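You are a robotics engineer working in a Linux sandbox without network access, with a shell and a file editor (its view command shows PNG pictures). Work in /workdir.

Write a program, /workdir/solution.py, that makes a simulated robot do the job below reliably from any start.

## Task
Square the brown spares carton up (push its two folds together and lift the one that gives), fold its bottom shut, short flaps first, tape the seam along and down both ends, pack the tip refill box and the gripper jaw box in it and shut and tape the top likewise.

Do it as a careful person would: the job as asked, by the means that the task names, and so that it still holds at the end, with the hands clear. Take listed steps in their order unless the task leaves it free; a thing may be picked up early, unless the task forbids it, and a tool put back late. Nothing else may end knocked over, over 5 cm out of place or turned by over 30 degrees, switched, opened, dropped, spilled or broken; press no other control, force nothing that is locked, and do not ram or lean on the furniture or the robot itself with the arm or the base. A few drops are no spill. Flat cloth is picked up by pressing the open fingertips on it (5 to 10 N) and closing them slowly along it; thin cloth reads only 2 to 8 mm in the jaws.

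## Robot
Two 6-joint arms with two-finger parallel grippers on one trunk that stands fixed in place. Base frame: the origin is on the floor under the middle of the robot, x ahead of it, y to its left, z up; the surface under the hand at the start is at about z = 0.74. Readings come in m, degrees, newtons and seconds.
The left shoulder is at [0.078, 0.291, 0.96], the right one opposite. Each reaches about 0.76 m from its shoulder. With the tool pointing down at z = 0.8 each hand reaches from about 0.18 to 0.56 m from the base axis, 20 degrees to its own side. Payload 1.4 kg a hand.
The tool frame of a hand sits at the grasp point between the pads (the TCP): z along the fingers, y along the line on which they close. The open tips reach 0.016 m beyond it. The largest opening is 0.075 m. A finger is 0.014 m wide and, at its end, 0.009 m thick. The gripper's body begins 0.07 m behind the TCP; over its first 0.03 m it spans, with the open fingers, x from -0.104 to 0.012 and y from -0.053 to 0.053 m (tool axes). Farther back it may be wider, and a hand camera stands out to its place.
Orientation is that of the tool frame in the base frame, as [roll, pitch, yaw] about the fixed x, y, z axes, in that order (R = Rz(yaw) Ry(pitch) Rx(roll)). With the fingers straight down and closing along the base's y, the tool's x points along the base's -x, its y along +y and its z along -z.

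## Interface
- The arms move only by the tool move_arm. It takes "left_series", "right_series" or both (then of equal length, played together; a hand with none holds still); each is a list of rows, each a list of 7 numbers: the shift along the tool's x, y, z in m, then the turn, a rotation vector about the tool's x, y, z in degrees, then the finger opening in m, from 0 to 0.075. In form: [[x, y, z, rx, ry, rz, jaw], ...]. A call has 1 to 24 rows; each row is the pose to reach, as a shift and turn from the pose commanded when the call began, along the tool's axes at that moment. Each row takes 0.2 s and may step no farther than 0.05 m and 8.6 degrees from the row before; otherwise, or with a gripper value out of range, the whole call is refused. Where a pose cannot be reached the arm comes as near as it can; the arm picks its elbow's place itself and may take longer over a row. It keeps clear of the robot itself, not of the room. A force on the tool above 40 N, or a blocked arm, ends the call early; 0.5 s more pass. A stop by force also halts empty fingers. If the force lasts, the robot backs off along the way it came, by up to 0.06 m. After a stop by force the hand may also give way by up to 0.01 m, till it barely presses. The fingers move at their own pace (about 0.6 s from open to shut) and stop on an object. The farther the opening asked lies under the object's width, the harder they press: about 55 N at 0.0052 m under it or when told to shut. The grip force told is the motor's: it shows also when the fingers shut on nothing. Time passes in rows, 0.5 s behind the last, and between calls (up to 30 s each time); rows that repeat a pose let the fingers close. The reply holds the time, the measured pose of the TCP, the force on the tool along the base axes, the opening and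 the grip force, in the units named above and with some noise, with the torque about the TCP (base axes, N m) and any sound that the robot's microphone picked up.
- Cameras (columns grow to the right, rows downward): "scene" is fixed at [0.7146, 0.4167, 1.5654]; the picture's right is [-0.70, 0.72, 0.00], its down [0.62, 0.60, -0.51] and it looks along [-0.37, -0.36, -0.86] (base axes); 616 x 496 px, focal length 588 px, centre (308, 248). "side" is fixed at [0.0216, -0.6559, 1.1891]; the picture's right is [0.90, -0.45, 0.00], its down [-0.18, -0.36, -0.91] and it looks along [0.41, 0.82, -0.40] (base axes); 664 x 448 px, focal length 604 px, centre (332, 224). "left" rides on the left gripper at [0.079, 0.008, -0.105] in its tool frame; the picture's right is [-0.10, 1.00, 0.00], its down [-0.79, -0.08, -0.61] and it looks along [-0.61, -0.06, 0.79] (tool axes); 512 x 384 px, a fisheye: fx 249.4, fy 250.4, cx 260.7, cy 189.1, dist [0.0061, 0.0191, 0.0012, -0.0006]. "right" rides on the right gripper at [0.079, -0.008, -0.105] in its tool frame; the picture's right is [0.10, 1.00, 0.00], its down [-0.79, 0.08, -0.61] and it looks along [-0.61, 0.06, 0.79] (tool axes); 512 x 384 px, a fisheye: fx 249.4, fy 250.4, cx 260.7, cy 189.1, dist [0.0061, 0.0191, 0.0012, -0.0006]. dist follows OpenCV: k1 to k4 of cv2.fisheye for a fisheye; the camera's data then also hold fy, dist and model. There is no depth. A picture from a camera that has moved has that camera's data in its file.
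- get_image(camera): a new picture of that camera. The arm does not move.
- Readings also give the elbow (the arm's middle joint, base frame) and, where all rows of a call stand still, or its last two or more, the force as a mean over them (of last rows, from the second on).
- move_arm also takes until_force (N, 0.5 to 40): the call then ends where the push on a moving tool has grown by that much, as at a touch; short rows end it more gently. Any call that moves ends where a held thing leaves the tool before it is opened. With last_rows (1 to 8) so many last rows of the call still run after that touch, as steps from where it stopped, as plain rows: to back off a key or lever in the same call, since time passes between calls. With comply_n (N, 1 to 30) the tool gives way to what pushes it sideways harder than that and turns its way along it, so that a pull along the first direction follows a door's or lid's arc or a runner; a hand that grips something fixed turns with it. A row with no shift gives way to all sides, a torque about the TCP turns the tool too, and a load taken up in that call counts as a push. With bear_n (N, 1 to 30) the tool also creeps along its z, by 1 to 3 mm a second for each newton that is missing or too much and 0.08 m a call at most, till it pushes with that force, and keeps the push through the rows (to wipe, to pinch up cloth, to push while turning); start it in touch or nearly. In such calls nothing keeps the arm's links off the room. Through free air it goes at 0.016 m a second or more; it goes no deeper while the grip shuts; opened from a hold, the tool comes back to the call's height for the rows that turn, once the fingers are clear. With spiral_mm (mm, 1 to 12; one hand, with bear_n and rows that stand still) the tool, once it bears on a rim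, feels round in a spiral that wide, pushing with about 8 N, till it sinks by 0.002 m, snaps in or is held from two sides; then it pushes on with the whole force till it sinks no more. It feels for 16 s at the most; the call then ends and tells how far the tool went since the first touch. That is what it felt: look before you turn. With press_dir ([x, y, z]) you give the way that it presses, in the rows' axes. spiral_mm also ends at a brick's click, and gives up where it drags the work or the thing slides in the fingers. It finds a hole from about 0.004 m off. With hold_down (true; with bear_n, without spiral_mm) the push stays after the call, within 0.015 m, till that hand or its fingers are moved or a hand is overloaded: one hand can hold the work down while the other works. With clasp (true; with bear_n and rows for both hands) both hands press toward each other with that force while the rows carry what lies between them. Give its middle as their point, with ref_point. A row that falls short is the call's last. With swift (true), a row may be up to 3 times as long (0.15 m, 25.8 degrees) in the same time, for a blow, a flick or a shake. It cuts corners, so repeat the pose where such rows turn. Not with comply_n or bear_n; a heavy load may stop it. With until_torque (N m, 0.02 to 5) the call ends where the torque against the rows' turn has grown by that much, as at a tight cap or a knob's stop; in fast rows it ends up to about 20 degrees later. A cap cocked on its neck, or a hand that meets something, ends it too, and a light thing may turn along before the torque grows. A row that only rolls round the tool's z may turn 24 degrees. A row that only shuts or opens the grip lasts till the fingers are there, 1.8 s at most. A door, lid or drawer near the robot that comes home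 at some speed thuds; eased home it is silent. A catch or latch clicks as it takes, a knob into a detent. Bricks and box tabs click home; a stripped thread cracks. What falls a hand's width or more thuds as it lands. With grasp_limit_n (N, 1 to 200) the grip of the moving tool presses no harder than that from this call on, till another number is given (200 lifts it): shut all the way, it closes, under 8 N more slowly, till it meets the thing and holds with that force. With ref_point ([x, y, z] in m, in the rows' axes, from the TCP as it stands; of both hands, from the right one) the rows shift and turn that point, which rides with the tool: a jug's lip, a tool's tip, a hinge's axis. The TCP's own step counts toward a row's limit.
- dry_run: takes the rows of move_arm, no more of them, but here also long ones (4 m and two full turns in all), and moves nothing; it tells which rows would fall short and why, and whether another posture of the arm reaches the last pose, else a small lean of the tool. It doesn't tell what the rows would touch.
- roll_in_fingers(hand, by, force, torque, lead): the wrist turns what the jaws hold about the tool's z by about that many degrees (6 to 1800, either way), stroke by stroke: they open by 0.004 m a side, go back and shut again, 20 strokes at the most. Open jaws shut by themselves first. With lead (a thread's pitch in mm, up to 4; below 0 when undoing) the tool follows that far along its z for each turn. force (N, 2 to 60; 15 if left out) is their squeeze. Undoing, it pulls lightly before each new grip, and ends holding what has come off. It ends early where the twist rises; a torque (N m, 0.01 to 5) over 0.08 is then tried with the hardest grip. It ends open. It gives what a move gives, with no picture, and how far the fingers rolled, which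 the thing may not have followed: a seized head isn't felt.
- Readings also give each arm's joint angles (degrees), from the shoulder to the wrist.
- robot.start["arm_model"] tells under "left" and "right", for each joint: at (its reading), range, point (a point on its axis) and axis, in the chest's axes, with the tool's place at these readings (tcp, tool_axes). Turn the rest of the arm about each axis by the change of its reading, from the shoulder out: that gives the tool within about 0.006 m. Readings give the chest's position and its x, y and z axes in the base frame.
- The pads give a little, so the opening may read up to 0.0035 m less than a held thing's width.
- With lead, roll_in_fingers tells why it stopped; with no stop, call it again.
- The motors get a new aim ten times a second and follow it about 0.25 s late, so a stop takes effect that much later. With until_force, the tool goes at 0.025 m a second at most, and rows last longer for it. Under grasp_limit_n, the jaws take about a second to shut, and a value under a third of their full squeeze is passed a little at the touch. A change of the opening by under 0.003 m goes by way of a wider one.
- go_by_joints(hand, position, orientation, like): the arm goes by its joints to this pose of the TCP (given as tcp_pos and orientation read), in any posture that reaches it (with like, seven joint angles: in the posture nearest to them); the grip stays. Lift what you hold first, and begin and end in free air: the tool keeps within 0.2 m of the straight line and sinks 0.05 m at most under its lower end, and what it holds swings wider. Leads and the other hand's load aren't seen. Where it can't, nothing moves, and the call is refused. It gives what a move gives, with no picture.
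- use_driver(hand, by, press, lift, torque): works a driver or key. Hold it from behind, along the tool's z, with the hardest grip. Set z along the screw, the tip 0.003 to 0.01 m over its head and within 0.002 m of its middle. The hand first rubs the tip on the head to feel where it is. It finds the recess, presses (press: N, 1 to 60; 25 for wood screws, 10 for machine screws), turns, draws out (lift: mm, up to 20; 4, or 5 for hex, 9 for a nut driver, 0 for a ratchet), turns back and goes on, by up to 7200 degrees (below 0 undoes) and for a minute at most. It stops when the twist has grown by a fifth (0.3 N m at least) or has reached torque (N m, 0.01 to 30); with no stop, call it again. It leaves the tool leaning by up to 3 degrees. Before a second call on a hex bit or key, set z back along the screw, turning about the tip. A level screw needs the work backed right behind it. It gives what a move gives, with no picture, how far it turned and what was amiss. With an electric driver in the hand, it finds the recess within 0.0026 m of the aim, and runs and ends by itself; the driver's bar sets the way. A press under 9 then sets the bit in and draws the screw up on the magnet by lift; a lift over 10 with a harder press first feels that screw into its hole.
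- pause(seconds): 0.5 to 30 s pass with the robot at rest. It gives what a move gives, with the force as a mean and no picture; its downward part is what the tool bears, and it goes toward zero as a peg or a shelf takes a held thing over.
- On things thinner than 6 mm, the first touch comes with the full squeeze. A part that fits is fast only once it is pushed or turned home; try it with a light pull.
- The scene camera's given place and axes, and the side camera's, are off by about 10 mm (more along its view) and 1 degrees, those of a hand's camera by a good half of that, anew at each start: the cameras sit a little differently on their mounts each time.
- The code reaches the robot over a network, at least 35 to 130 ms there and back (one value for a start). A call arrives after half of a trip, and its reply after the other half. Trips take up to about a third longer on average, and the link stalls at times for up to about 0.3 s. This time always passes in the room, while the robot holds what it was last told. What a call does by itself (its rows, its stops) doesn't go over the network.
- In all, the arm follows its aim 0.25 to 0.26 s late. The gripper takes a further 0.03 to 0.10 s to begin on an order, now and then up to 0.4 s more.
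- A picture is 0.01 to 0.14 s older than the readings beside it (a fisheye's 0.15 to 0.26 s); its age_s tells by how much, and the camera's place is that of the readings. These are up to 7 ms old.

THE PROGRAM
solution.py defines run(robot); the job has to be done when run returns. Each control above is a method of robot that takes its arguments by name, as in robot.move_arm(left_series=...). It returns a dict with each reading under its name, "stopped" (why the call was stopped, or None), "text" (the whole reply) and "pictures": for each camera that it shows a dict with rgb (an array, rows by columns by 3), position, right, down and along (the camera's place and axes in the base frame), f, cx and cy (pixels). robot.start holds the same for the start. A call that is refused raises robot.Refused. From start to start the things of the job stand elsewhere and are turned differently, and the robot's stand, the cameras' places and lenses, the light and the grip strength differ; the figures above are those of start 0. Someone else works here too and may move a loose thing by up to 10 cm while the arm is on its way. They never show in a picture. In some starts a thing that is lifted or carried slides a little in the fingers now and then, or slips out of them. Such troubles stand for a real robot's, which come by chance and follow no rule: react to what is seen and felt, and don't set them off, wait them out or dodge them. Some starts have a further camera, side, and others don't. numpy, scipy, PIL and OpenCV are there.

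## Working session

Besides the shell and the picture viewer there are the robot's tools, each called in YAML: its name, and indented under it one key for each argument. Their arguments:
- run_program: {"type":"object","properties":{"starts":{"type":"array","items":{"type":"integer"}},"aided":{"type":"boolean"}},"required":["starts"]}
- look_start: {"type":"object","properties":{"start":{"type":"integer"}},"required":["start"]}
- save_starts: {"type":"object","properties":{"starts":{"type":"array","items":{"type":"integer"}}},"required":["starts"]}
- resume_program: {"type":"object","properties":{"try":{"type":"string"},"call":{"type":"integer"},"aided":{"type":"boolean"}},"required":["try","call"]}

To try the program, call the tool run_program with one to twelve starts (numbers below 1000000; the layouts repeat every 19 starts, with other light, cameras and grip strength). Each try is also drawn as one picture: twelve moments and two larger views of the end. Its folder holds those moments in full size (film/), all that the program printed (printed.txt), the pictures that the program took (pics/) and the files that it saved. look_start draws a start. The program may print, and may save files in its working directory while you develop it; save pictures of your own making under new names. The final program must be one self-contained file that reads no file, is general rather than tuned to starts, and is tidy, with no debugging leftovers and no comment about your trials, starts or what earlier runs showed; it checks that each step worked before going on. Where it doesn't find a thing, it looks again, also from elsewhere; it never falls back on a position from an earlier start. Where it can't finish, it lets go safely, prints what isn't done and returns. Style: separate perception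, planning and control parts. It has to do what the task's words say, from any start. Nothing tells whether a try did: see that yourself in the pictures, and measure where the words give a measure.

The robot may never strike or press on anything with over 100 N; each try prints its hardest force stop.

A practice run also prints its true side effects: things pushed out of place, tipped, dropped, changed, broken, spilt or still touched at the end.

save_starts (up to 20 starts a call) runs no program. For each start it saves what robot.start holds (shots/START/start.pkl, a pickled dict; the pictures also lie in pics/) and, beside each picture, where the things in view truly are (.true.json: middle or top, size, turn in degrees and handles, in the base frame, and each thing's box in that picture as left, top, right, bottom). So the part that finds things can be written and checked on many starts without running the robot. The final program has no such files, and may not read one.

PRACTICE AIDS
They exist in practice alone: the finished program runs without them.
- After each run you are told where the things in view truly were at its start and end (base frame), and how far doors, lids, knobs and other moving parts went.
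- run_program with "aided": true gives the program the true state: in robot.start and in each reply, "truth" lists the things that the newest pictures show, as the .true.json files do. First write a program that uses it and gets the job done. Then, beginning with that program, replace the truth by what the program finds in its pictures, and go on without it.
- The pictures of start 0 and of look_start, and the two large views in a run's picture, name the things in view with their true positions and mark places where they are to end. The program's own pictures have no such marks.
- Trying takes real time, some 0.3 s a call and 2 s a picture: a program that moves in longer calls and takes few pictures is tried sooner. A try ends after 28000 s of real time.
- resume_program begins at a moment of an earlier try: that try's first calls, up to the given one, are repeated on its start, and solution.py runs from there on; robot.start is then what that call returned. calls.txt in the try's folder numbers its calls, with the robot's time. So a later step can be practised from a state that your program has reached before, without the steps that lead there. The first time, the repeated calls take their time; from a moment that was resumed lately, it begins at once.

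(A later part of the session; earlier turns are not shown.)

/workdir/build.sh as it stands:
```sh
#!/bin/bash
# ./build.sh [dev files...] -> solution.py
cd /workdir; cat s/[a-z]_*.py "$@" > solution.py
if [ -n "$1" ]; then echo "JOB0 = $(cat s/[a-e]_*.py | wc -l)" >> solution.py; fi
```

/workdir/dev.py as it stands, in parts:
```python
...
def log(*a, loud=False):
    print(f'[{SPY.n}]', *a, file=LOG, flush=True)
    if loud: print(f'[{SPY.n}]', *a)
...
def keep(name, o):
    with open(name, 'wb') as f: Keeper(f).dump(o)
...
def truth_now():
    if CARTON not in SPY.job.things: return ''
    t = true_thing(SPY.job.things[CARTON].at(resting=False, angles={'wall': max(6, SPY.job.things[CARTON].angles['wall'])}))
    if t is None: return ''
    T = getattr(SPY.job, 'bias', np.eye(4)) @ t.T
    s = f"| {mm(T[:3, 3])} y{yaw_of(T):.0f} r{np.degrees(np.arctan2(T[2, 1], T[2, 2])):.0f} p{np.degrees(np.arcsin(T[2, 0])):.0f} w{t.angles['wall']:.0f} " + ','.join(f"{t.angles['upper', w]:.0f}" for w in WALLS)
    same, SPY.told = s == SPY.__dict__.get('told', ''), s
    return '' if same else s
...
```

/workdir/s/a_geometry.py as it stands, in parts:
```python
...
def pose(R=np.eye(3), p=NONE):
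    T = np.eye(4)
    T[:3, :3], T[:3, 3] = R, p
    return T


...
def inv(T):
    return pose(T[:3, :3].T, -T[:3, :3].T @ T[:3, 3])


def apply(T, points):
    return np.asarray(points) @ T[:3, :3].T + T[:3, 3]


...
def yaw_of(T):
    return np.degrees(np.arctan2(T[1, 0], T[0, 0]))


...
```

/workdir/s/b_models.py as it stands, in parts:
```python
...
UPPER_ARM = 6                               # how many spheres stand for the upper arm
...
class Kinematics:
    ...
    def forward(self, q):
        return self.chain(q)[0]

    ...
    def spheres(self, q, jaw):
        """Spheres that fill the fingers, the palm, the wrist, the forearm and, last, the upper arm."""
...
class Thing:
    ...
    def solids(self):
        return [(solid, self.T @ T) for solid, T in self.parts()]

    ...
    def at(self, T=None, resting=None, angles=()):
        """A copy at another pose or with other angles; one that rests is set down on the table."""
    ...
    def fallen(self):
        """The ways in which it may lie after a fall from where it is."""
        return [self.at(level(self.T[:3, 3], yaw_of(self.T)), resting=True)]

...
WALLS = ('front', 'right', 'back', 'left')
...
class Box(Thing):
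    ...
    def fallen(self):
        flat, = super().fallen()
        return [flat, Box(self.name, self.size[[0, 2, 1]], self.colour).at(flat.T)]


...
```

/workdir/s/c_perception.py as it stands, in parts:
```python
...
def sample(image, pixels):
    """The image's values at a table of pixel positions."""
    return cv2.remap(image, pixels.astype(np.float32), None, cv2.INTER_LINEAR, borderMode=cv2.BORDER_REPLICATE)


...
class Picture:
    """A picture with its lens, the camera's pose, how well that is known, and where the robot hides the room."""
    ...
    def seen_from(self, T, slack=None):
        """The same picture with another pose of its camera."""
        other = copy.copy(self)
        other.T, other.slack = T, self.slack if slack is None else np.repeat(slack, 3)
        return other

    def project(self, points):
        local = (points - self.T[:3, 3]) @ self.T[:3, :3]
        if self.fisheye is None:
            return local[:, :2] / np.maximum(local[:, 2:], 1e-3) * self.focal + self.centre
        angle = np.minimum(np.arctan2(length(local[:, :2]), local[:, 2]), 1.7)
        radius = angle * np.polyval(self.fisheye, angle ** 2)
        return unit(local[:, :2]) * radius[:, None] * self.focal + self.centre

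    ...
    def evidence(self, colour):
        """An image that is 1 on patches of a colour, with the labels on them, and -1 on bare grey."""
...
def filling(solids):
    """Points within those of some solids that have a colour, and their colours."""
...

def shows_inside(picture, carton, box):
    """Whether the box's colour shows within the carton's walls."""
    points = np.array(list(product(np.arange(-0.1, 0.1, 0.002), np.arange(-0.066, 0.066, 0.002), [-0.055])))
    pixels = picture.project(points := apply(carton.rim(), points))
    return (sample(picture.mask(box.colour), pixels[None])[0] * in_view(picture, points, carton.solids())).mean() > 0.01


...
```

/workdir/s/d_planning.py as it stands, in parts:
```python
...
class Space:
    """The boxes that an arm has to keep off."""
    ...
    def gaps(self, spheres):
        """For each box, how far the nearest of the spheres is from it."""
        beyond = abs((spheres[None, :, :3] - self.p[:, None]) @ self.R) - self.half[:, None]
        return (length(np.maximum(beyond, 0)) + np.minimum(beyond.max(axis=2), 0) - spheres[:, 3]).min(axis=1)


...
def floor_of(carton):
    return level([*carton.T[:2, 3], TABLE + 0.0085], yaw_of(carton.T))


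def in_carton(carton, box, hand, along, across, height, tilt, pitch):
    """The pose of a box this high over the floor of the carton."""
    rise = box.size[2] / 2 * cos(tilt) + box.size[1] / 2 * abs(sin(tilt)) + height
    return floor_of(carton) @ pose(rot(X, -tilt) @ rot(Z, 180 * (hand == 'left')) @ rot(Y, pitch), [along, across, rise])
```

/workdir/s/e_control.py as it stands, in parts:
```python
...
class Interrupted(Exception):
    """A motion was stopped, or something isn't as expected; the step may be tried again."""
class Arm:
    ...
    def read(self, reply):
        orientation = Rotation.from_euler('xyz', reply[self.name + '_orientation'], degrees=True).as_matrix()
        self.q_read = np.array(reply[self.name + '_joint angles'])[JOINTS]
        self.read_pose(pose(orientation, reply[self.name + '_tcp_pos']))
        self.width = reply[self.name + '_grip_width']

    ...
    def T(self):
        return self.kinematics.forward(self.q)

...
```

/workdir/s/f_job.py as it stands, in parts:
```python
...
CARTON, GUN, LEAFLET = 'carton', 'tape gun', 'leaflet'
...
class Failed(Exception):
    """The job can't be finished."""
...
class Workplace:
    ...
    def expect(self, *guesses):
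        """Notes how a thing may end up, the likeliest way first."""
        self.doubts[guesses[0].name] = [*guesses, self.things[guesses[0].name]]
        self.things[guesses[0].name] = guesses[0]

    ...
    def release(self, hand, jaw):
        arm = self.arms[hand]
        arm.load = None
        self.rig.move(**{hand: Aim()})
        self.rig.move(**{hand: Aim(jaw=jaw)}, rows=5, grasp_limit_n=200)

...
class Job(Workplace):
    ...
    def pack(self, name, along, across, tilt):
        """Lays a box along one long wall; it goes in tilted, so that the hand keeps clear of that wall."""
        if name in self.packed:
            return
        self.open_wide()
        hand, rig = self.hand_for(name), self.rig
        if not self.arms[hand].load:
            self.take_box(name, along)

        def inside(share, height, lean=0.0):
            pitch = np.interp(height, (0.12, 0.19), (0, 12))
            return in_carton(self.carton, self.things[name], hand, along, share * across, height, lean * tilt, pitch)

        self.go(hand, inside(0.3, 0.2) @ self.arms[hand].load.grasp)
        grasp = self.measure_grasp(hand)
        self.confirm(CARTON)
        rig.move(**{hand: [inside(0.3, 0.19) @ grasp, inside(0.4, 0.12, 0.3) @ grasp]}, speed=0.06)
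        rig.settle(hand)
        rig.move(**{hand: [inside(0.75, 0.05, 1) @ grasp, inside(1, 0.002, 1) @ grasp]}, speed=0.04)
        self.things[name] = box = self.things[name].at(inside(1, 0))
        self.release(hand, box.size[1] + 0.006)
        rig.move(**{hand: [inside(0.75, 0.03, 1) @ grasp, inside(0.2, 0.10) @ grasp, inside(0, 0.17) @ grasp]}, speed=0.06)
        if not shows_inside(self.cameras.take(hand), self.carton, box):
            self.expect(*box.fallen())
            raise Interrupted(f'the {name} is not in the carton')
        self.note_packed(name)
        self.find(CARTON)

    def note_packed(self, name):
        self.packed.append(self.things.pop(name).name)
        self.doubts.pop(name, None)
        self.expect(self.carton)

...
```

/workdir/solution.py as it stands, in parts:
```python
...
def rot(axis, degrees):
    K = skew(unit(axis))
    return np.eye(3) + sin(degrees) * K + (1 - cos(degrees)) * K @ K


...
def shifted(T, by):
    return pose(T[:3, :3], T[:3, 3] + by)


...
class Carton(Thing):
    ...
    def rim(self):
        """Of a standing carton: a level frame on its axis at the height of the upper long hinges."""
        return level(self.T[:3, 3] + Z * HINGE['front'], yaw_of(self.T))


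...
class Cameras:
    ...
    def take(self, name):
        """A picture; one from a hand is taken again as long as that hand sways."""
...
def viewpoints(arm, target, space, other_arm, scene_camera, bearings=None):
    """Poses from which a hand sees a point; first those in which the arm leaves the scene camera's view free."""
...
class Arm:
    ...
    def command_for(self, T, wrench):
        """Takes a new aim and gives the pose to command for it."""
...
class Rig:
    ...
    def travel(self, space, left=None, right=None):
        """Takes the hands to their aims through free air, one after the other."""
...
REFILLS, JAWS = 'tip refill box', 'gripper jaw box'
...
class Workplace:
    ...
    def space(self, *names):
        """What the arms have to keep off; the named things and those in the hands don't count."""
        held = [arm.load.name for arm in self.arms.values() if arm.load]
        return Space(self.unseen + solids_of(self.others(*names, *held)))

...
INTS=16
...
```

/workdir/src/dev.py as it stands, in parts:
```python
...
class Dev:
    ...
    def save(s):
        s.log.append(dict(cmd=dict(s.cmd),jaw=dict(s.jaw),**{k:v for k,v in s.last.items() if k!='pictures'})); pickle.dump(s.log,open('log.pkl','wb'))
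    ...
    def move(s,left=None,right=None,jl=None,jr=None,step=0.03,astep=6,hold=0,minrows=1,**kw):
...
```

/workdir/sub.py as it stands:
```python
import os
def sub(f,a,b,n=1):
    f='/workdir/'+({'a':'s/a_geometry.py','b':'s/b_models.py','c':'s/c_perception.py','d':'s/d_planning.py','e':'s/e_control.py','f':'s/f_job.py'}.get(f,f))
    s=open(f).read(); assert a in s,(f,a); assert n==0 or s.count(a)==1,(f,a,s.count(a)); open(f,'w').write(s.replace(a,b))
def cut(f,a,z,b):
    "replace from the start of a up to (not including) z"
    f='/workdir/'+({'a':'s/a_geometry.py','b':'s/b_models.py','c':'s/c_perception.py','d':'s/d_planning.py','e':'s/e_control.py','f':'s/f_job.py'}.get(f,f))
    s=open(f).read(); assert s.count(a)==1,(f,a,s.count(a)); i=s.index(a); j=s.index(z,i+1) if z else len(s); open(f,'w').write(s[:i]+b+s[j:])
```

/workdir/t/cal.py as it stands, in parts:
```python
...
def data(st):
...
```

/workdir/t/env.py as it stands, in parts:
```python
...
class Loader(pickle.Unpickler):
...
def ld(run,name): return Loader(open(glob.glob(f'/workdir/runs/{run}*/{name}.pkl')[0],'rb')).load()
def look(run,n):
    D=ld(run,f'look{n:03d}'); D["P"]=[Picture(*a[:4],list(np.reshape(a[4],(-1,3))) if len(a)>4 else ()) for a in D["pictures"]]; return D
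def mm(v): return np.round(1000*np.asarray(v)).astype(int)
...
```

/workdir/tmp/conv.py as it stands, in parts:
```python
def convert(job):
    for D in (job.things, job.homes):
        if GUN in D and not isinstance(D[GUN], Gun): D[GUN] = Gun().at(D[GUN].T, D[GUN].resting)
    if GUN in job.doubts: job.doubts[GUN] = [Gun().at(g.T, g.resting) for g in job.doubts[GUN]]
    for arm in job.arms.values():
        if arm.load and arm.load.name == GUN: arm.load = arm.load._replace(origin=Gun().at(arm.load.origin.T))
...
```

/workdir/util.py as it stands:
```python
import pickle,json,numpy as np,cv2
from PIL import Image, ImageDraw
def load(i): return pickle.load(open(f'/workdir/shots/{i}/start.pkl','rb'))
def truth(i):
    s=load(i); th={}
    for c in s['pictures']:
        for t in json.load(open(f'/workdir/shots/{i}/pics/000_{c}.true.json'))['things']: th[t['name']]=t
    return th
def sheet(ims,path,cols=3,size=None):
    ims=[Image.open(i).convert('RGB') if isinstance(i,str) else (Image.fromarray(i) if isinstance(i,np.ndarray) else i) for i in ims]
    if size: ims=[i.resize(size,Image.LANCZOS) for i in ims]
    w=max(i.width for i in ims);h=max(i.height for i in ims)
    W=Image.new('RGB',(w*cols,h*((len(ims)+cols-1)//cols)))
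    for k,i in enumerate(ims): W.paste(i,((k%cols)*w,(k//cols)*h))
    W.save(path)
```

```bash
cd /workdir; export OMP_NUM_THREADS=1; cat > t/q28.py <<'E'
exec(open('t/env.py').read())
names=[w+s for w in WALLS for s in ('','^','_')]
for run in sorted(glob.glob('runs/06[457]*')+glob.glob('runs/073*')):
    try: M=Loader(open(run+'/moves.pkl','rb')).load()
    except Exception as e: continue
    txt=open(run+'/log.txt').read()
    for m in M:
        if m['w'].startswith('release') and '<pack' in m['w'] and m['rows']==5:
            L=[x for x in re.findall(r'\[(\d+)\] L(\d+) confirm:\d+<pack',txt) if int(x[0])<m['n']][-1]
            D=ld(run[5:]+'/../'+run[5:],f'look{int(L[1]):03d}') if 0 else Loader(open(f'{run}/look{int(L[1]):03d}.pkl','rb')).load()
            c=D['true']
            if c is None: continue
            b=re.findall(r'err \[([^\]]*)\]',txt.split(f'L{L[1]} confirm')[1])[0]
            e=np.array(b.split(),float)/1000
            c=c.at(pose(c.T[:3,:3],D['thing'].T[:3,3]-e),False)
            F=floor_of(c); T=inv(F)@K[m['h']].forward(m['q']); s=K[m['h']].spheres(m['q'],0.056)[:-UPPER_ARM]
            g=Space(c.solids()).gaps(s)[:12]*1000
            print(run[5:],m['h'][0],mm(T[:3,3]),'pitch %.0f tilt %.0f'%(np.degrees(np.arcsin(T[0,2])),np.degrees(np.arcsin(T[1,2]))),' '.join(f'{n}{x:.0f}' for n,x in zip(names,g) if x<12),'F',np.round(m['F']),re.findall(r'inside \w+ (.*)',txt.split(f"[{m['n']}]")[-1])[:1])
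E
python3 t/q28.py
```

```text
064_start5 l [ -3 -10  45] pitch -1 tilt -7 front^11 right^8 left^12 F [1. 0. 2.] ['(array([-18, -12,  20]), 0)']
064_start5 r [ 3 21 44] pitch 1 tilt 12 right9 right^10 back11 back^11 F [0. 0. 0.] ['(array([-20,  26,  17]), -3)']
064_start6 l [ -3 -16  47] pitch -0 tilt -6 front^4 F [ 0. -0.  1.] ['(array([-24, -15,  20]), 0)']
064_start6 r [13 21 39] pitch 1 tilt 11 right9 right^8 left^9 F [-1. -1.  0.] ['(array([-15,  27,  17]), -3)']
064_start8 l [ 19 -18  41] pitch 19 tilt -7 front^7 back5 back^-3 F [-1.  1.  0.] ['(array([-29, -20,  20]), 2)']
064_start8 r [-33  24  44] pitch -19 tilt 10 right6 right^4 back^11 left^12 F [-0. -1.  2.] ['(array([-19,  24,  17]), 1)']
065_start0 l [ -5 -14  43] pitch -1 tilt -7 front^6 right^7 F [1. 0. 1.] ['(array([-20, -12,  20]), 0)']
065_start0 r [ 3 30 54] pitch -3 tilt 13 right0 right^3 F [ 1. -1. -0.] ['(array([-23,  40,  17]), 2)']
065_start10 l [ -5 -13  45] pitch -1 tilt -7 front^7 right^9 F [ 0. -0.  0.] ['(array([-21, -12,  20]), 0)']
065_start10 r [-35  25  46] pitch -21 tilt 10 right5 right^4 left^10 F [-0. -0.  1.] ['(array([-18,  25,  17]), 0)']
065_start11 l [ 11 -17  45] pitch 9 tilt -6 front^7 F [-1.  1.  1.] ['(array([-22, -17,  20]), 0)']
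065_start11 r [-46  31  63] pitch -22 tilt 12 right-0 right^1 back^10 F [-2. -3. 12.] ['(array([-19,  35,  17]), -3)']
065_start12 l [  2 -18  43] pitch -2 tilt -6 front^3 right^10 left8 left^6 F [ 0.  0. -0.] ['(array([-16, -13,  20]), -1)']
065_start12 r [ 5 22 39] pitch -3 tilt 11 right9 right^8 left^9 F [1. 0. 1.] ['(array([-25,  26,  17]), -3)']
065_start4 l [ 26 -17  38] pitch 18 tilt -6 front10 front^5 back8 back^5 F [-1.  1.  1.] ['(array([-25, -18,  20]), 0)']
065_start4 r [ 0 24 38] pitch 1 tilt 11 right6 right^6 back7 back^7 F [0. 0. 1.] ['(array([-20,  26,  17]), -3)']
065_start7 l [  3 -11  49] pitch -4 tilt -6 front^10 right^10 left6 left^5 F [-1. -0.  2.] ['(array([-18, -11,  21]), 0)']
065_start7 r [ 6 23 39] pitch -0 tilt 12 right7 right^5 F [-1.  0.  1.] ['(array([-18,  27,  17]), -4)']
065_start9 l [  5 -15  44] pitch 2 tilt -6 front^7 left10 left^10 F [ 1. -0.  2.] ['(array([-22, -16,  20]), 0)']
065_start9 r [ 4 22 43] pitch -3 tilt 11 right8 right^8 left^9 F [-1. -1.  2.] ['(array([-18,  26,  17]), -3)']
067_start20 l [ 12 -17  48] pitch 10 tilt -7 front^6 F [-0. -1.  1.] ['(array([-22, -14,  20]), 1)']
067_start20 r [-28  29  52] pitch -19 tilt 13 right1 right^4 left^9 F [-0.  0.  4.] ['(array([-14,  33,  17]), -3)']
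067_start32 l [ -2 -16  46] pitch -1 tilt -6 front^7 right^11 F [0. 1. 1.] ['(array([-19, -14,  20]), -1)']
067_start32 r [ 5 23 39] pitch 1 tilt 12 right7 right^8 F [-0. -0.  2.] ['(array([-20,  25,  17]), -1)']
067_start33 l [  2 -14  44] pitch -3 tilt -6 front^6 right^9 left8 left^6 F [-1.  1.  1.] ['(array([-21, -14,  20]), 0)']
067_start33 r [-25  23  43] pitch -20 tilt 10 right8 right^6 left8 left^3 F [ 0. -1.  0.] ['(array([-11,  25,  17]), -1)']
067_start34 l [ -1 -12  44] pitch 0 tilt -6 front^11 right^9 F [-1.  0.  1.] ['(array([-19, -11,  20]), -1)']
067_start34 r [ 1 24 49] pitch 1 tilt 11 right7 right^6 back^12 F [-1.  0.  7.] ['(array([-26,  31,  17]), 1)']
067_start36 l [  0 -15  43] pitch -1 tilt -7 front^9 right^6 left11 left^10 F [ 0. -1.  0.] ['(array([-21, -15,  20]), 0)']
067_start36 r [-25  21  41] pitch -18 tilt 10 right10 right^7 left11 left^3 F [-2. -1.  6.] ['(array([-15,  26,  17]), 2)']
067_start37 l [  4 -15  42] pitch 1 tilt -7 front^8 right^9 left10 left^9 F [ 0. -0.  0.] ['(array([-22, -14,  20]), 0)']
067_start37 r [ 3 23 51] pitch 1 tilt 12 right7 right^8 F [0. 0. 6.] ['(array([-20,  31,  17]), 1)']
073_start19 l [  0 -15  44] pitch -0 tilt -7 front^7 right^9 F [-2.  0.  1.] ['(array([-21, -14,  20]), -1)']
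073_start19 r [-3 26 45] pitch -0 tilt 11 right4 right^4 back10 back^9 F [-2.  1.  4.] ['(array([-24,  34,  17]), 0)']
073_start22 l [ 1 -8 47] pitch -1 tilt -6 right^9 left12 left^10 F [ 1. -0.  1.] ['(array([-15, -10,  20]), 0)']
073_start22 r [ 9 23 41] pitch 1 tilt 12 right8 right^5 F [-1. -0.  1.] ['(array([-21,  26,  17]), -1)']
073_start23 l [  3 -13  44] pitch 0 tilt -6 front^8 right^11 left11 left^10 F [-1.  0.  1.] ['(array([-21, -12,  20]), -1)']
073_start23 r [ 2 23 39] pitch -1 tilt 12 right8 right^8 back11 back^11 F [ 0. -0.  1.] ['(array([-21,  27,  17]), -3)']
073_start24 l [ -4 -15  45] pitch -1 tilt -7 front^5 right^9 left^11 F [ 0. -0.  1.] ['(array([-18, -15,  20]), 0)']
073_start24 r [ 5 22 43] pitch 1 tilt 12 right9 right^9 F [-0.  2.  0.] ['(array([-16,  27,  17]), -3)']
073_start25 l [  0 -15  46] pitch -1 tilt -6 front^1 left11 left^9 F [-1.  1.  1.] ['(array([-20, -16,  20]), 0)']
073_start25 r [11 22 47] pitch 1 tilt 12 right8 right^9 F [-1.  1.  6.] ['(array([-19,  35,  17]), -1)']
073_start26 l [ -5 -15  46] pitch -4 tilt -6 front^6 right^8 left12 left^10 F [-1.  2.  0.] ['(array([-23, -15,  20]), 0)']
073_start26 r [ 2 25 40] pitch -1 tilt 12 right5 right^5 F [-1.  0.  0.] ['(array([-20,  26,  17]), -3)']
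073_start27 l [ -6 -17  46] pitch -0 tilt -6 front^6 F [-0. -0.  1.] ['(array([-23, -18,  20]), 0)']
073_start27 r [-27  23  39] pitch -19 tilt 10 right7 right^6 left7 left^2 F [-0. -1.  4.] ['(array([-20,  22, 162]), 2)']
073_start28 l [ -2 -15  46] pitch 0 tilt -6 front^8 F [-0. -1.  0.] ['(array([-21, -14,  20]), 0)']
073_start28 r [ 4 22 53] pitch -0 tilt 11 right8 right^7 F [-0.  1.  0.] ['(array([-23,  34,  17]), 0)']
```

```bash
cd /workdir; ls runs/073_start27*/pics | tail -40 | tr '\n' ' '; cat t/sheet.py; sed -n 538,548p runs/073_start27*/calls.txt
```

```text
555_scene.json 555_scene.png 556_left.json 556_left.png 557_right.json 557_right.png 565_right.json 565_right.png 566_scene.json 566_scene.png 567_left.json 567_left.png 568_right.json 568_right.png 574_right.json 574_right.png 577_scene.json 577_scene.png 578_left.json 578_left.png 579_right.json 579_right.png 582_scene.json 582_scene.png 583_left.json 583_left.png 584_right.json 584_right.png 587_scene.json 587_scene.png 588_left.json 588_left.png 589_right.json 589_right.png 592_scene.json 592_scene.png 593_left.json 593_left.png 594_right.json 594_right.png import sys,glob,cv2,numpy as np
run,ns=sys.argv[1],sys.argv[2].split(','); crop=list(map(int,sys.argv[3].split(','))) if len(sys.argv)>3 else None; W=int(sys.argv[4]) if len(sys.argv)>4 else 400
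ims=[]
for n in ns:
    f=sorted(glob.glob(f'/workdir/runs/{run}*/w{int(n):04d}_*.jpg')) if n.isdigit() else sorted(glob.glob(f'/workdir/runs/{run}*/{n}*'))
    for g in f:
        if g.endswith('json'): continue
        im=cv2.imread(g)
        if crop and crop[1]: im=im[crop[0]:crop[1],crop[2]:crop[3]]
        im=cv2.resize(im,(W,int(W*0.8)),interpolation=cv2.INTER_AREA if im.shape[1]>W else cv2.INTER_CUBIC); cv2.putText(im,n[-8:],(3,14),0,0.5,(0,0,255),1); ims.append(im)
k=max(1,1600//W)
while len(ims)%k and len(ims)>k: ims.append(ims[0]*0)
cv2.imwrite('/workdir/tmp/a.png',np.vstack([np.hstack(ims[i:i+k]) for i in range(0,len(ims),k)]))
538 1042.8 s get_image
539 1045.6 s move_arm
540 1049.5 s move_arm
541 1050.4 s move_arm
542 1052.2 s move_arm
543 1055.9 s move_arm
544 1056.0 s get_image
545 1058.7 s move_arm
546 1061.3 s move_arm
547 1061.5 s get_image
548 1061.9 s get_image
```

```bash
cd /workdir; cat > tmp/x.py <<'E'
RESUME=('073_start27',523); INTS=5
def restore(job, run, n):
    M=Loader(open(glob.glob(f'/workdir/runs/{run}*/moves.pkl')[0],'rb')).load(); SPY.n=n
    for h,arm in job.arms.items():
        m=[m for m in M if m['h']==h and m['n']<=n][-1]
        arm.q_aim,arm.ways,arm.trim,arm.load=m['aim'],m['ways'],m['trim'],None
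        arm.commanded=arm.command_for(arm.kinematics.forward(arm.q_aim),m['wrench'])
def on_resume(job):
    SPY.job=job; restore(job,'073_start27',542); rig=job.rig; arm=job.arms['right']; arm.jaw=0.056
    job.things.pop(JAWS); c=job.carton; other=arm.spheres(arm.q,True); k=0
    def shots(poses):
        nonlocal k
        for T in poses:
            rig.travel(job.space(),T); p=job.cameras.take('left'); cv2.imwrite(f'e{k:02d}.png',p.data['rgb'][...,::-1]); keep(f'e{k:02d}.pkl',(p.args,arm.q,job.carton)); k+=1
    V=[]
    for b in ((90,65),(60,55),(120,60),(30,60),(90,45)):
        V+=viewpoints(job.arms['left'],c.rim()[:3,3],job.space(),other,job.cameras.mounts['scene'][:3,3],(0.3,(b,)))
    shots(V[:3])
    T0=arm.aim; lean=rot(c.rim()[:3,0],0)
    for h in (0.01,0.02,0.03):
        rig.move(right=shifted(T0,h*Z-0.2*h*X),speed=0.06); job.cameras.take('scene'); log('h',h,truth_now(),loud=True)
    shots(V[2:3])
    raise SystemExit
E
./build.sh dev.py tmp/x.py; wc -l solution.py
```

```text
2674 solution.py
```

resume_program:
  try: "073_start27"
  call: 542
  aided: true

```text
start 27: the program ran to its end; ended at 1056 s after 6 calls; force stops 0; side effects: none; picture: runs/074_start27/film.png
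truly, at the start (base frame, m): brown spares carton middle [0.428, -0.026, 0.742], turned -57.0 degrees; tip refill box middle [0.516, 0.189, 0.761], turned -163.0 degrees; brown spares carton inside top [0.39, -0.05, 0.813], turned -57.0 degrees; gripper jaw box middle [0.71, -0.278, 0.758], turned -119.0 degrees; blue tape gun middle [0.38, -0.429, 0.769], turned -82.0 degrees; brown spares carton right bottom flap middle [0.452, -0.218, 0.744], turned to -0.0 degrees (shut 90.0, open 0.0); plunger middle [0.56, 0.816, 0.778], turned -90.0 degrees; drive bar middle [0.385, 0.875, 0.761], turned -90.0 degrees; brown spares carton back bottom flap middle [0.43, -0.191, 0.751], turned to 0.0 degrees (shut 90.0, open 0.0); plate rest middle [0.42, 0.875, 0.748], turned -90.0 degrees; clamp plate middle [0.455, 0.875, 0.759], turned -90.0 degrees
truly, at the end (base frame, m): brown spares carton middle [0.424, 0.015, 0.792], turned -87.0 degrees; tip refill box middle [0.307, 0.034, 0.768], turned 93.0 degrees; brown spares carton inside top [0.352, 0.011, 0.748], turned -87.0 degrees; gripper jaw box middle [0.375, 0.019, 0.765], turned -91.0 degrees; brown spares carton front bottom flap middle [0.388, 0.013, 0.742], turned to 90.2 degrees (shut 90.0, open 0.0); brown spares carton front top flap middle [0.424, 0.015, 0.879], turned to 0.8 degrees (shut 90.0, open 0.0); brown spares carton left bottom flap middle [0.351, 0.079, 0.746], turned to 89.9 degrees (shut 90.0, open 0.0); brown spares carton back bottom flap middle [0.317, 0.003, 0.742], turned to 90.1 degrees (shut 90.0, open 0.0); brown spares carton back wall middle [0.281, 0.002, 0.792], turned to 92.8 degrees (shut 90.0, open 0.0); brown spares carton left wall middle [0.347, 0.115, 0.792], turned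 to 87.2 degrees (shut 90.0, open 0.0); brown spares carton back top flap middle [0.282, 0.002, 0.879], turned to 1.0 degrees (shut 90.0, open 0.0); brown spares carton right bottom flap middle [0.354, -0.063, 0.746], turned to 89.9 degrees (shut 90.0, open 0.0); brown spares carton left top flap middle [0.346, 0.129, 0.872], turned to -22.6 degrees (shut 90.0, open 0.0); brown spares carton right wall middle [0.357, -0.099, 0.792], turned to 87.2 degrees (shut 90.0, open 0.0); brown spares carton right top flap middle [0.359, -0.111, 0.873], turned to -20.1 degrees (shut 90.0, open 0.0); leaflet middle [0.783, 0.047, 0.873], turned -96.0 degrees
truly, parts that move: brown spares carton right bottom flap turns from 90 (shut) to 0 (open) degrees: -0 at the start, -0 to 160.5 on the way, 89.9 at the end; brown spares carton back bottom flap turns from 90 (shut) to 0 (open) degrees: 0 at the start, -1.3 to 90.5 on the way, 90.1 at the end; brown spares carton left top flap turns from 90 (shut) to 0 (open) degrees: 0 at the start, -43.9 to 0 on the way, -22.6 at the end; brown spares carton left wall turns from 90 (shut) to 0 (open) degrees: 2 at the start, 2 to 135 on the way, 87.2 at the end; brown spares carton front top flap turns from 90 (shut) to 0 (open) degrees: 0 at the start, -1.4 to 3.9 on the way, 0.8 at the end; brown spares carton left bottom flap turns from 90 (shut) to 0 (open) degrees: 0 at the start, 0 to 160.5 on the way, 89.9 at the end; brown spares carton front bottom flap turns from 90 (shut) to 0 (open) degrees: 0 at the start, -0.2 to 90.6 on the way, 90.2 at the end; brown spares carton back top flap turns from 90 (shut) to 0 (open) degrees: 0 at the start, -0.6 to 4.9 on the way, 1 at the end
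[544] h 0.01 | [356   5 793] y-89 r-0 p0 w93 1,-20,1,-23
[546] h 0.02 
[548] h 0.03 
[548] END 1056s cpu 3
```

```bash
cd /workdir; cat runs/074_start27/log.txt | cut -c1-200; ls runs/074_start27/pics; python3 - <<'E'
import cv2,numpy as np,glob
a=[cv2.resize(cv2.imread(f)[150:350,170:420],(750,600),interpolation=cv2.INTER_CUBIC) for f in sorted(glob.glob('/workdir/runs/074_start27/pics/*scene.png'))[-3::2]]
cv2.imwrite('/workdir/tmp/a.png',np.hstack(a))
E
```

```text
[543]    r e[ 1 -1 -5] w56 F[ 2  1 -1] | [356   5 793] y-89 r-0 p0 w93 1,-24,1,-23
[544] h 0.01 | [356   5 793] y-89 r-0 p0 w93 1,-20,1,-23
[545]    r e[ 0 -5 -5] w56 F[ 1  1 -2] | [355   5 793] y-89 r-0 p0 w93 1,-20,1,-23
[546] h 0.02 
[547]    r e[ 0 -5 -3] w56 F[ 0 -1  0] 
[548] h 0.03 
[548] END 1056s cpu 3
595_scene.json
595_scene.png
597_scene.json
597_scene.png
599_scene.json
599_scene.png
```

View /workdir/tmp/a.png

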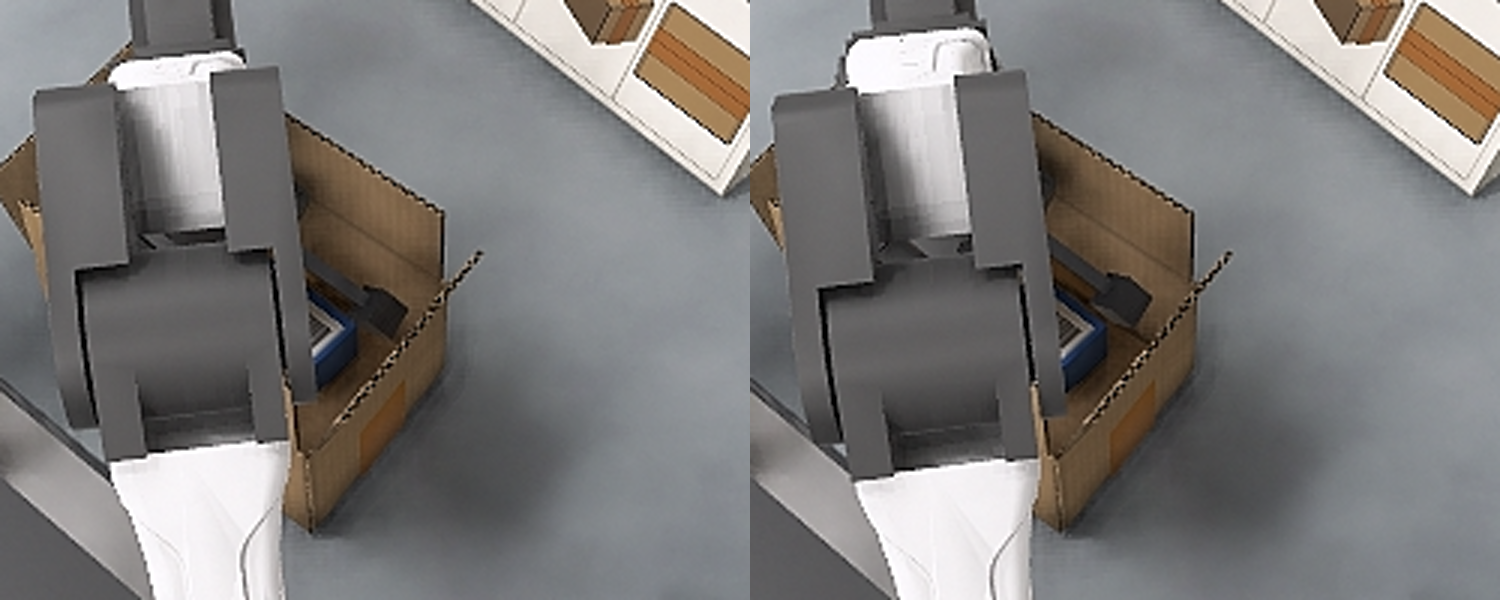

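```bash
cd /workdir; cat > tmp/rest.py <<'E'
def restore(job, run, n):
    M=Loader(open(glob.glob(f'/workdir/runs/{run}*/moves.pkl')[0],'rb')).load(); SPY.n=n; SPY.job=job
    for h,arm in job.arms.items():
        m=[m for m in M if m['h']==h and m['n']<=n][-1]
        arm.q_aim,arm.ways,arm.trim,arm.load=m['aim'],m['ways'],m['trim'],None
        arm.commanded=arm.command_for(arm.kinematics.forward(arm.q_aim),m['wrench'])
def old(run,n): return Loader(open(glob.glob(f'/workdir/runs/{run}*/look{n:03d}.pkl')[0],'rb')).load()
E
cat > tmp/x.py <<'E'
RESUME=('073_start27',523); INTS=5
def on_resume(job):
    restore(job,'073_start27',542); rig=job.rig; arm=job.arms['right']; arm.jaw=0.056
    box=job.things.pop(JAWS); c=job.things[CARTON]=old('073_start27',54)['thing']; grasp=old('073_start27',53)['g']
    def inside(share, height, lean=0.0):
        return in_carton(c, box, 'right', -0.02, share * 0.025, height, lean * -11, np.interp(height, (0.12, 0.19), (0, 12)))@grasp
    rig.move(right=[inside(0.75,0.03,1),inside(0.2,0.10)],speed=0.06); job.cameras.take('scene'); job.cameras.take('right'); log('h',truth_now(),loud=True)
    other=arm.spheres(arm.q,True); V=[]; k=0
    for b in ((90,50),(120,50),(60,45),(90,35),(130,35)):
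        V+=viewpoints(job.arms['left'],c.rim()[:3,3]+0.08*Z,Space([]),other,job.cameras.mounts['scene'][:3,3],(0.4,(b,)))
    print(len(V))
    for T in V[:2]:
        rig.travel(job.space(),T); job.cameras.take('left')
    raise SystemExit
E
./build.sh dev.py tmp/rest.py tmp/x.py; cat build.sh
```

```text
#!/bin/bash
# ./build.sh [dev files...] -> solution.py
cd /workdir; cat s/[a-z]_*.py "$@" > solution.py
if [ -n "$1" ]; then echo "JOB0 = $(cat s/[a-e]_*.py | wc -l)" >> solution.py; fi
```

resume_program:
  try: "073_start27"
  call: 542
  aided: true

```text
start 27: the program ran to its end; ended at 1064 s after 8 calls; force stops 0; side effects: none; picture: runs/075_start27/film.png
truly, at the start (base frame, m): brown spares carton middle [0.428, -0.026, 0.742], turned -57.0 degrees; tip refill box middle [0.516, 0.189, 0.761], turned -163.0 degrees; brown spares carton inside top [0.39, -0.05, 0.813], turned -57.0 degrees; gripper jaw box middle [0.71, -0.278, 0.758], turned -119.0 degrees; blue tape gun middle [0.38, -0.429, 0.769], turned -82.0 degrees; brown spares carton right bottom flap middle [0.452, -0.218, 0.744], turned to -0.0 degrees (shut 90.0, open 0.0); plunger middle [0.56, 0.816, 0.778], turned -90.0 degrees; drive bar middle [0.385, 0.875, 0.761], turned -90.0 degrees; brown spares carton back bottom flap middle [0.43, -0.191, 0.751], turned to 0.0 degrees (shut 90.0, open 0.0); plate rest middle [0.42, 0.875, 0.748], turned -90.0 degrees; clamp plate middle [0.455, 0.875, 0.759], turned -90.0 degrees
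truly, at the end (base frame, m): brown spares carton middle [0.424, 0.015, 0.792], turned -87.0 degrees; tip refill box middle [0.307, 0.034, 0.768], turned 93.0 degrees; brown spares carton inside top [0.352, 0.011, 0.748], turned -87.0 degrees; gripper jaw box middle [0.375, 0.019, 0.765], turned -91.0 degrees; brown spares carton front top flap middle [0.424, 0.015, 0.879], turned to 0.8 degrees (shut 90.0, open 0.0); brown spares carton back top flap middle [0.282, 0.002, 0.879], turned to 1.0 degrees (shut 90.0, open 0.0); brown spares carton left top flap middle [0.346, 0.128, 0.872], turned to -22.6 degrees (shut 90.0, open 0.0); brown spares carton back wall middle [0.281, 0.002, 0.792], turned to 92.8 degrees (shut 90.0, open 0.0); brown spares carton left wall middle [0.347, 0.115, 0.792], turned to 87.2 degrees (shut 90.0, open 0.0); brown spares carton right top flap middle [0.359, -0.111, 0.873], turned to -20.1 degrees (shut 90.0, open 0.0); brown spares carton left bottom flap middle [0.351, 0.079, 0.746], turned to 89.9 degrees (shut 90.0, open 0.0); brown spares carton front bottom flap middle [0.388, 0.013, 0.742], turned to 90.2 degrees (shut 90.0, open 0.0); brown spares carton back bottom flap middle [0.317, 0.003, 0.742], turned to 90.1 degrees (shut 90.0, open 0.0); brown spares carton right wall middle [0.357, -0.099, 0.792], turned to 87.2 degrees (shut 90.0, open 0.0); brown spares carton right bottom flap middle [0.354, -0.063, 0.746], turned to 89.9 degrees (shut 90.0, open 0.0); leaflet middle [0.783, 0.047, 0.873], turned -96.0 degrees
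truly, parts that move: brown spares carton right bottom flap turns from 90 (shut) to 0 (open) degrees: -0 at the start, -0 to 89.9 on the way, 89.9 at the end; brown spares carton back bottom flap turns from 90 (shut) to 0 (open) degrees: 0 at the start, 0 to 90.1 on the way, 90.1 at the end; brown spares carton front bottom flap turns from 90 (shut) to 0 (open) degrees: 90.2 at the start, 90.2 to 90.2 on the way, 90.2 at the end; brown spares carton left bottom flap turns from 90 (shut) to 0 (open) degrees: 89.9 at the start, 89.9 to 89.9 on the way, 89.9 at the end; brown spares carton left wall turns from 90 (shut) to 0 (open) degrees: 87.2 at the start, 87.2 to 87.2 on the way, 87.2 at the end; brown spares carton back wall turns from 90 (shut) to 0 (open) degrees: 92.8 at the start, 92.8 to 92.8 on the way, 92.8 at the end; brown spares carton front top flap turns from 90 (shut) to 0 (open) degrees: 0.8 at the start, 0.8 to 0.8 on the way, 0.8 at the end; brown spares carton left top flap turns from 90 (shut) to 0 (open) degrees: -22.6 at the start, -22.6 to -22.6 on the way, -22.6 at the end
[546] h 
2
[550] END 1064s cpu 3
```

```bash
cd /workdir; export OMP_NUM_THREADS=1; cat > t/q29.py <<'E'
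exec(open('t/env.py').read())
names=[w+s for w in ('front','back','left','right') for s in ('','^','_')]
M=ld('073_start27','moves'); D=look('073_start27',55); c=D['true']; c0=look('073_start27',54)
bias=(c0['thing'].T[:3,3]-np.array([-2,-5,1])/1000)-c0['true'].T[:3,3]; print(mm(bias), c.angles)
print(mm(c.T[:3,3]),mm(c0['true'].T[:3,3]))
for n,cc in ((542,c0['true']),(546,c)):
    m=[m for m in M if m['h']=='right' and m['n']==n][0]
    F=cc.T@pose(p=[0,0,-0.0465]); T=inv(F)@K['right'].forward(m['q']); s=K['right'].spheres(m['q'],0.056)[:-UPPER_ARM]
    print(n,mm(T[:3,3]),'pitch %.0f tilt %.0f yaw %.0f'%(np.degrees(np.arcsin(T[0,2])),np.degrees(np.arcsin(T[1,2])),yaw_of(T)))
    sp=Space(cc.solids()); G=np.array([sp.gaps(s[i:i+1])[:12] for i in range(len(s))])*1000
    for k,nm in enumerate(names):
        if G[:,k].min()<12: print('  ',nm,round(G[:,k].min()),G[:,k].argmin(),mm(apply(inv(K['right'].forward(m['q'])),s[G[:,k].argmin(),:3])))
ims=[cv2.resize(np.clip(p.rgb*1.3,0,255).astype(np.uint8),(640,480)) for p in D['P'][1:]]
a=np.array(Image.open(sorted(glob.glob('runs/073_start27/pics/*'))[0].rsplit('/',1)[0]+'/'+[f for f in sorted(os.listdir('runs/073_start27/pics')) if f.endswith('png')][0]))
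print([f for f in sorted(os.listdir('runs/073_start27/pics')) if f.endswith('png') and '520'<f<'550'])
Image.fromarray(np.hstack(ims)).save('tmp/a.png')
E
python3 t/q29.py
```

```text
[ 3 -3  0] {'wall': 92.7, ('upper', 'front'): 0.6, ('upper', 'right'): -19.9, ('upper', 'back'): 0.8, ('upper', 'left'): -23.6, ('lower', 'front'): 90.0, ('lower', 'right'): 89.8, ('lower', 'back'): 90.2, ('lower', 'left'): 89.8}
[ 258 -250  977] [352   7 793]
542 [-24  26  41] pitch -19 tilt 10 yaw 1
   back 4 13 [  2 -33  11]
   back^ 3 46 [  2 -43 -70]
   right 5 59 [  83    0 -110]
   right^ 0 59 [  83    0 -110]
546 [-22  24  44] pitch -15 tilt 11 yaw -1
   back 6 14 [ -2 -33  11]
   back^ 3 26 [-85 -43 -70]
   right^ 7 59 [  83    0 -110]
['522_scene.png', '523_left.png', '524_left.png', '525_right.png', '533_scene.png', '534_left.png', '535_right.png', '538_scene.png', '539_left.png', '540_right.png']
```

View /workdir/tmp/a.png

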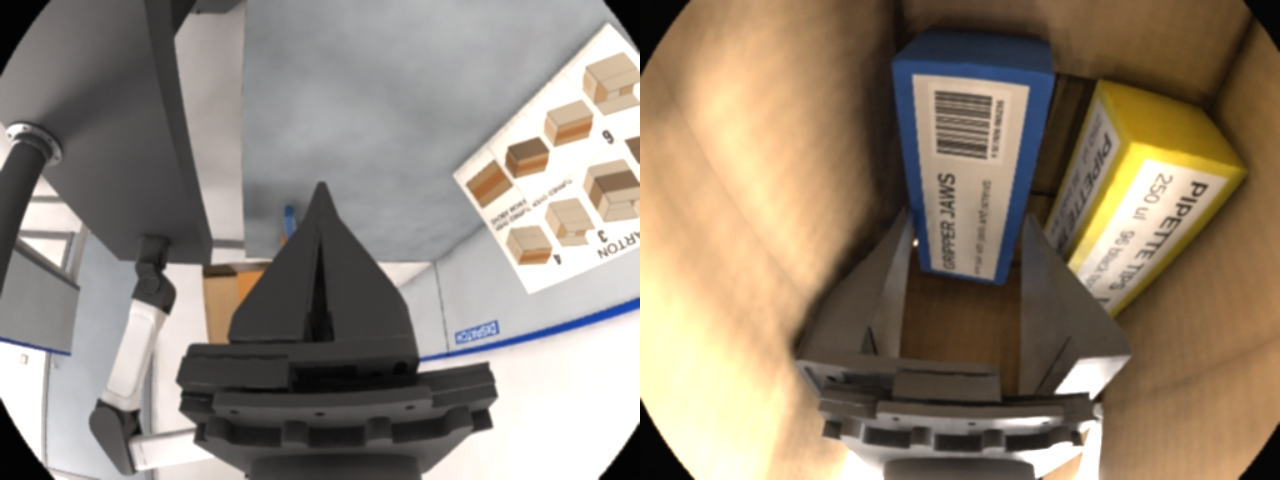

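```bash
cd /workdir; sed -n 262,308p s/c_perception.py; cat runs/073_start27/pics/540_right.json; echo; grep -h -A1 "release:18[01]<pack" runs/0{64,65,67,73}*/log.txt | grep "pack:[0-9]*<\|pack:[0-9]* " | grep -v release | awk '{print $3,$4,$5,$6,$7}' | tr '\n' ';' | cut -c1-1500
```

```text
def filling(solids):
    """Points within those of some solids that have a colour, and their colours."""
    points, colours = [], []
    for solid, T in solids:
        if solid.colour:
            middle = solid.corners.mean(axis=0)
            for share, every in ((0.92, 3), (0.55, 6)):
                points.append(apply(T, middle + share * (solid.marks[::every] - middle)))
                colours += [solid.colour] * len(points[-1])
    return np.vstack(points), colours


def depth_of(picture, solids):
    """How far the rays of a picture's grid go before they meet one of some solids."""
    return nearest_solid(solids, picture.T[:3, 3], picture.rays(picture.grid.reshape(-1, 2))).reshape(picture.veil.shape)


def search(pictures, thing, others, region, yaws, count=3):
    """Tries a resting thing at all places of a region, turned by each yaw; gives where it covers its colours best."""
    cell, border = 0.005, 64
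    xs, ys = (np.arange(low - border * cell, high + border * cell, cell) for low, high in region)
    floor = np.stack(np.meshgrid(xs, ys, indexing='ij'), axis=-1).reshape(-1, 2)
    points, colours = filling(thing.solids())
    points = points - thing.T[:3, 3] * [1, 1, 0]
    storey = 0.01 if np.ptp(points[:, 2]) < 0.08 else 0.025
    layers = list(zip(colours, TABLE + storey * np.round((points[:, 2] - TABLE) / storey)))
    maps = {layer: np.zeros((len(xs), len(ys)), np.float32) for layer in layers}
    for picture in pictures:
        hidden = depth_of(picture, solids_of(others))
        veil = np.minimum(picture.veil, hidden)
        evidence = {colour: np.where(cv2.resize(hidden, picture.size) < 9, 0, 1).astype(np.float32)
                    * picture.evidence(colour) for colour in set(colours)}
        for (colour, height), layer in maps.items():
            spots = np.c_[floor, np.full(len(floor), height)]
            values = sample(evidence[colour], picture.project(spots).reshape(*layer.shape, 2))
            layer += values * picture.sees(spots, veil).reshape(layer.shape)
    scores = np.zeros((len(yaws), len(xs) - 2 * border, len(ys) - 2 * border), np.float32)
    for score, yaw in zip(scores, yaws):
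        for layer, (i, j) in zip(layers, border + np.round((points @ rot(Z, yaw).T)[:, :2] / cell).astype(int)):
            score += maps[layer][i:i + score.shape[0], j:j + score.shape[1]]
    places = []
    while len(places) < count and scores.max() > 0.15 * len(points):
        k, i, j = np.unravel_index(scores.argmax(), scores.shape)
        places.append(thing.at(pose(rot(Z, yaws[k]) @ thing.T[:3, :3], [xs[i + border], ys[j + border], 0])))
        scores[abs(wrapped(yaws - yaws[k], thing.period)) < 20, max(i - 5, 0):i + 6, max(j - 5, 0):j + 6] = 0
    return places

{"position": [0.6289, -0.4093, 0.8695], "right": [-0.8297, 0.4271, -0.3593], "down": [-0.1952, 0.381, 0.9038], "along": [0.5229, 0.82, -0.2328], "f": 249.4, "cx": 260.7, "cy": 189.1, "fy": 250.4, "dist": [0.0061, 0.0191, 0.0012, -0.0006], "model": "fisheye", "age_s": 0.208}
l e[-1 1 -3] w57;r e[-2 -1 -1] w56;l e[-2 1 -3] w58;r e[-3 -1 -2] w56;l e[-2 1 -3] w58;r e[-4 -1 -2] w56;l e[-2 -1 -2] w58;r e[-2 1 -4] w55;l e[-1 0 -3] w59;r e[-2 0 -3] w56;l e[-2 2 -4] w57;r e[-2 -1 -3] w55;l e[-1 1 -3] w58;r e[ -3 -6 -15];l e[-2 1 -3] w57;r e[-2 -1 -1] w56;
```

```bash
cd /workdir; export OMP_NUM_THREADS=1; python3 - <<'E'
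from sub import *
sub('c','''def shows_inside(picture, carton, box):''','''def colour_share(picture, box):
    """How much of a box, were it at this pose, shows its colour."""
    points = filling(box.solids())[0]
    return (sample(picture.evidence(box.colour), picture.project(points)[None])[0] > 0).mean()


def shows_inside(picture, carton, box):''')
cut('f','''        rig.move(**{hand: [inside(0.75, 0.05, 1) @ grasp, inside(1, 0.002, 1) @ grasp]}, speed=0.04)''','''            self.expect(*box.fallen())
            raise Interrupted(f'the {name} is not in the carton')''','''        rig.move(**{hand: [inside(0.75, 0.05, 1) @ grasp, inside(1, 0.002, 1) @ grasp]}, speed=0.04)
        self.things[name] = box = self.things[name].at(inside(1, 0))
        way_out = [inside(1, 0.002, 1), inside(0.75, 0.03, 1), inside(0.2, 0.10), inside(0, 0.17)]
        if not shows_inside(self.draw_out(hand, box, grasp, way_out), self.carton, box):
''')
sub('f','''    def note_packed(self, name):''','''    def draw_out(self, hand, box, grasp, way):
        """Lets go of a box in the carton, and gives the hand's picture from above.

        Fingers that open too far are wedged between a wall and the other box, and take everything up with them.
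        """
        for play in (0.0045, 0.0025, 0.001):
            self.release(hand, box.size[1] + play)
            self.rig.move(**{hand: [T @ grasp for T in way[1:]]}, speed=0.06)
            picture = self.cameras.take(hand)
            if colour_share(picture, box.at(self.arms[hand].T @ inv(grasp), resting=False)) < 0.55:
                return picture
            self.rig.move(**{hand: [T @ grasp for T in way[-2::-1]]}, speed=0.06)
        raise Failed('the hand is stuck in the carton')

    def note_packed(self, name):''')
E
grep -n "def pack" -A32 s/f_job.py | tail -14; cat > t/q30.py <<'E'
exec(open('t/env.py').read())
D=look('073_start27',55); G=look('073_start27',53); p=D['P'][2].seen_from(G['mount']); box=G['thing']
print(colour_share(p,box.at(inv(G['g']),False)), colour_share(G['P'][0].seen_from(G['mount']),box.at(inv(G['g']),False)))
# negatives: hand pictures taken right after withdrawal
for run in sorted(glob.glob('runs/073*')+glob.glob('runs/067*')):
    txt=open(run+'/log.txt').read(); calls=[l.split() for l in open(run+'/calls.txt') if l[0].isdigit()]
    for n in re.findall(r'\[(\d+)\] inside',txt):
        L=[x for x in re.findall(r'\[(\d+)\] L(\d+) measure_grasp:\d+<pack',txt) if int(x[0])<int(n)]
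        if not L: continue
        G=Loader(open(f'{run}/look{int(L[-1][1]):03d}.pkl','rb')).load(); a=G['pictures'][0]; hand='left' if G['thing'].colour=='yellow' else 'right'
        fs=sorted(glob.glob(f'{run}/pics/*_{hand}.json')); k=[i for i,f in enumerate(fs) if np.allclose(json.load(open(f))['position'],a[0]['position'],atol=2e-4)]
        out=[]
        for f in fs[k[-1]+1:k[-1]+2] if k else []:
            d=json.load(open(f)); d['rgb']=np.array(Image.open(f[:-4]+'png').convert('RGB'))
            p=Picture(d,*a[1:4],list(np.reshape(a[4],(-1,3)))).seen_from(G['mount']); out.append((round(d['position'][2],3),round(colour_share(p,G['thing'].at(inv(G['g']),False)),2)))
        print(run[5:],n,hand,out)
E
python3 t/q30.py
```

```text
746-        self.things[name] = box = self.things[name].at(inside(1, 0))
747-        way_out = [inside(1, 0.002, 1), inside(0.75, 0.03, 1), inside(0.2, 0.10), inside(0, 0.17)]
748-        if not shows_inside(self.draw_out(hand, box, grasp, way_out), self.carton, box):
749-            self.expect(*box.fallen())
750-            raise Interrupted(f'the {name} is not in the carton')
751-        self.note_packed(name)
752-        self.find(CARTON)
753-
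754-    def draw_out(self, hand, box, grasp, way):
755-        """Lets go of a box in the carton, and gives the hand's picture from above.
756-
757-        Fingers that open too far are wedged between a wall and the other box, and take everything up with them.
758-        """
759-        for play in (0.0045, 0.0025, 0.001):
0.8490566037735849 1.0
067_start20 485 left [(1.042, np.float64(0.11))]
067_start20 537 right [(1.01, np.float64(0.06))]
067_start32 480 left [(1.061, np.float64(0.14))]
067_start32 530 right [(1.062, np.float64(1.0))]
067_start33 520 left [(1.063, np.float64(0.21))]
067_start33 593 right [(1.007, np.float64(0.06))]
067_start34 468 left [(1.055, np.float64(0.14))]
067_start34 517 right [(1.043, np.float64(0.09))]
067_start36 498 left [(1.06, np.float64(0.16))]
067_start36 542 right [(1.028, np.float64(1.0))]
067_start37 530 left [(1.055, np.float64(0.16))]
067_start37 580 right [(1.066, np.float64(1.0))]
073_start19 568 left [(1.058, np.float64(0.16))]
073_start19 617 right [(1.044, np.float64(0.09))]
073_start22 537 left [(1.056, np.float64(0.14))]
073_start22 585 right [(1.044, np.float64(0.09))]
073_start23 505 left [(1.056, np.float64(0.18))]
073_start23 551 right [(1.058, np.float64(1.0))]
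073_start24 546 left [(1.08, np.float64(1.0))]
073_start24 593 right [(1.063, np.float64(1.0))]
073_start25 470 left [(1.081, np.float64(1.0))]
073_start25 520 right [(1.055, np.float64(1.0))]
073_start26 493 left [(1.064, np.float64(0.14))]
073_start26 542 right [(1.065, np.float64(1.0))]
073_start27 480 left [(1.075, np.float64(1.0))]
073_start27 544 right [(1.031, np.float64(1.0))]
073_start28 519 left [(1.083, np.float64(1.0))]
073_start28 564 right [(1.045, np.float64(0.09))]
```

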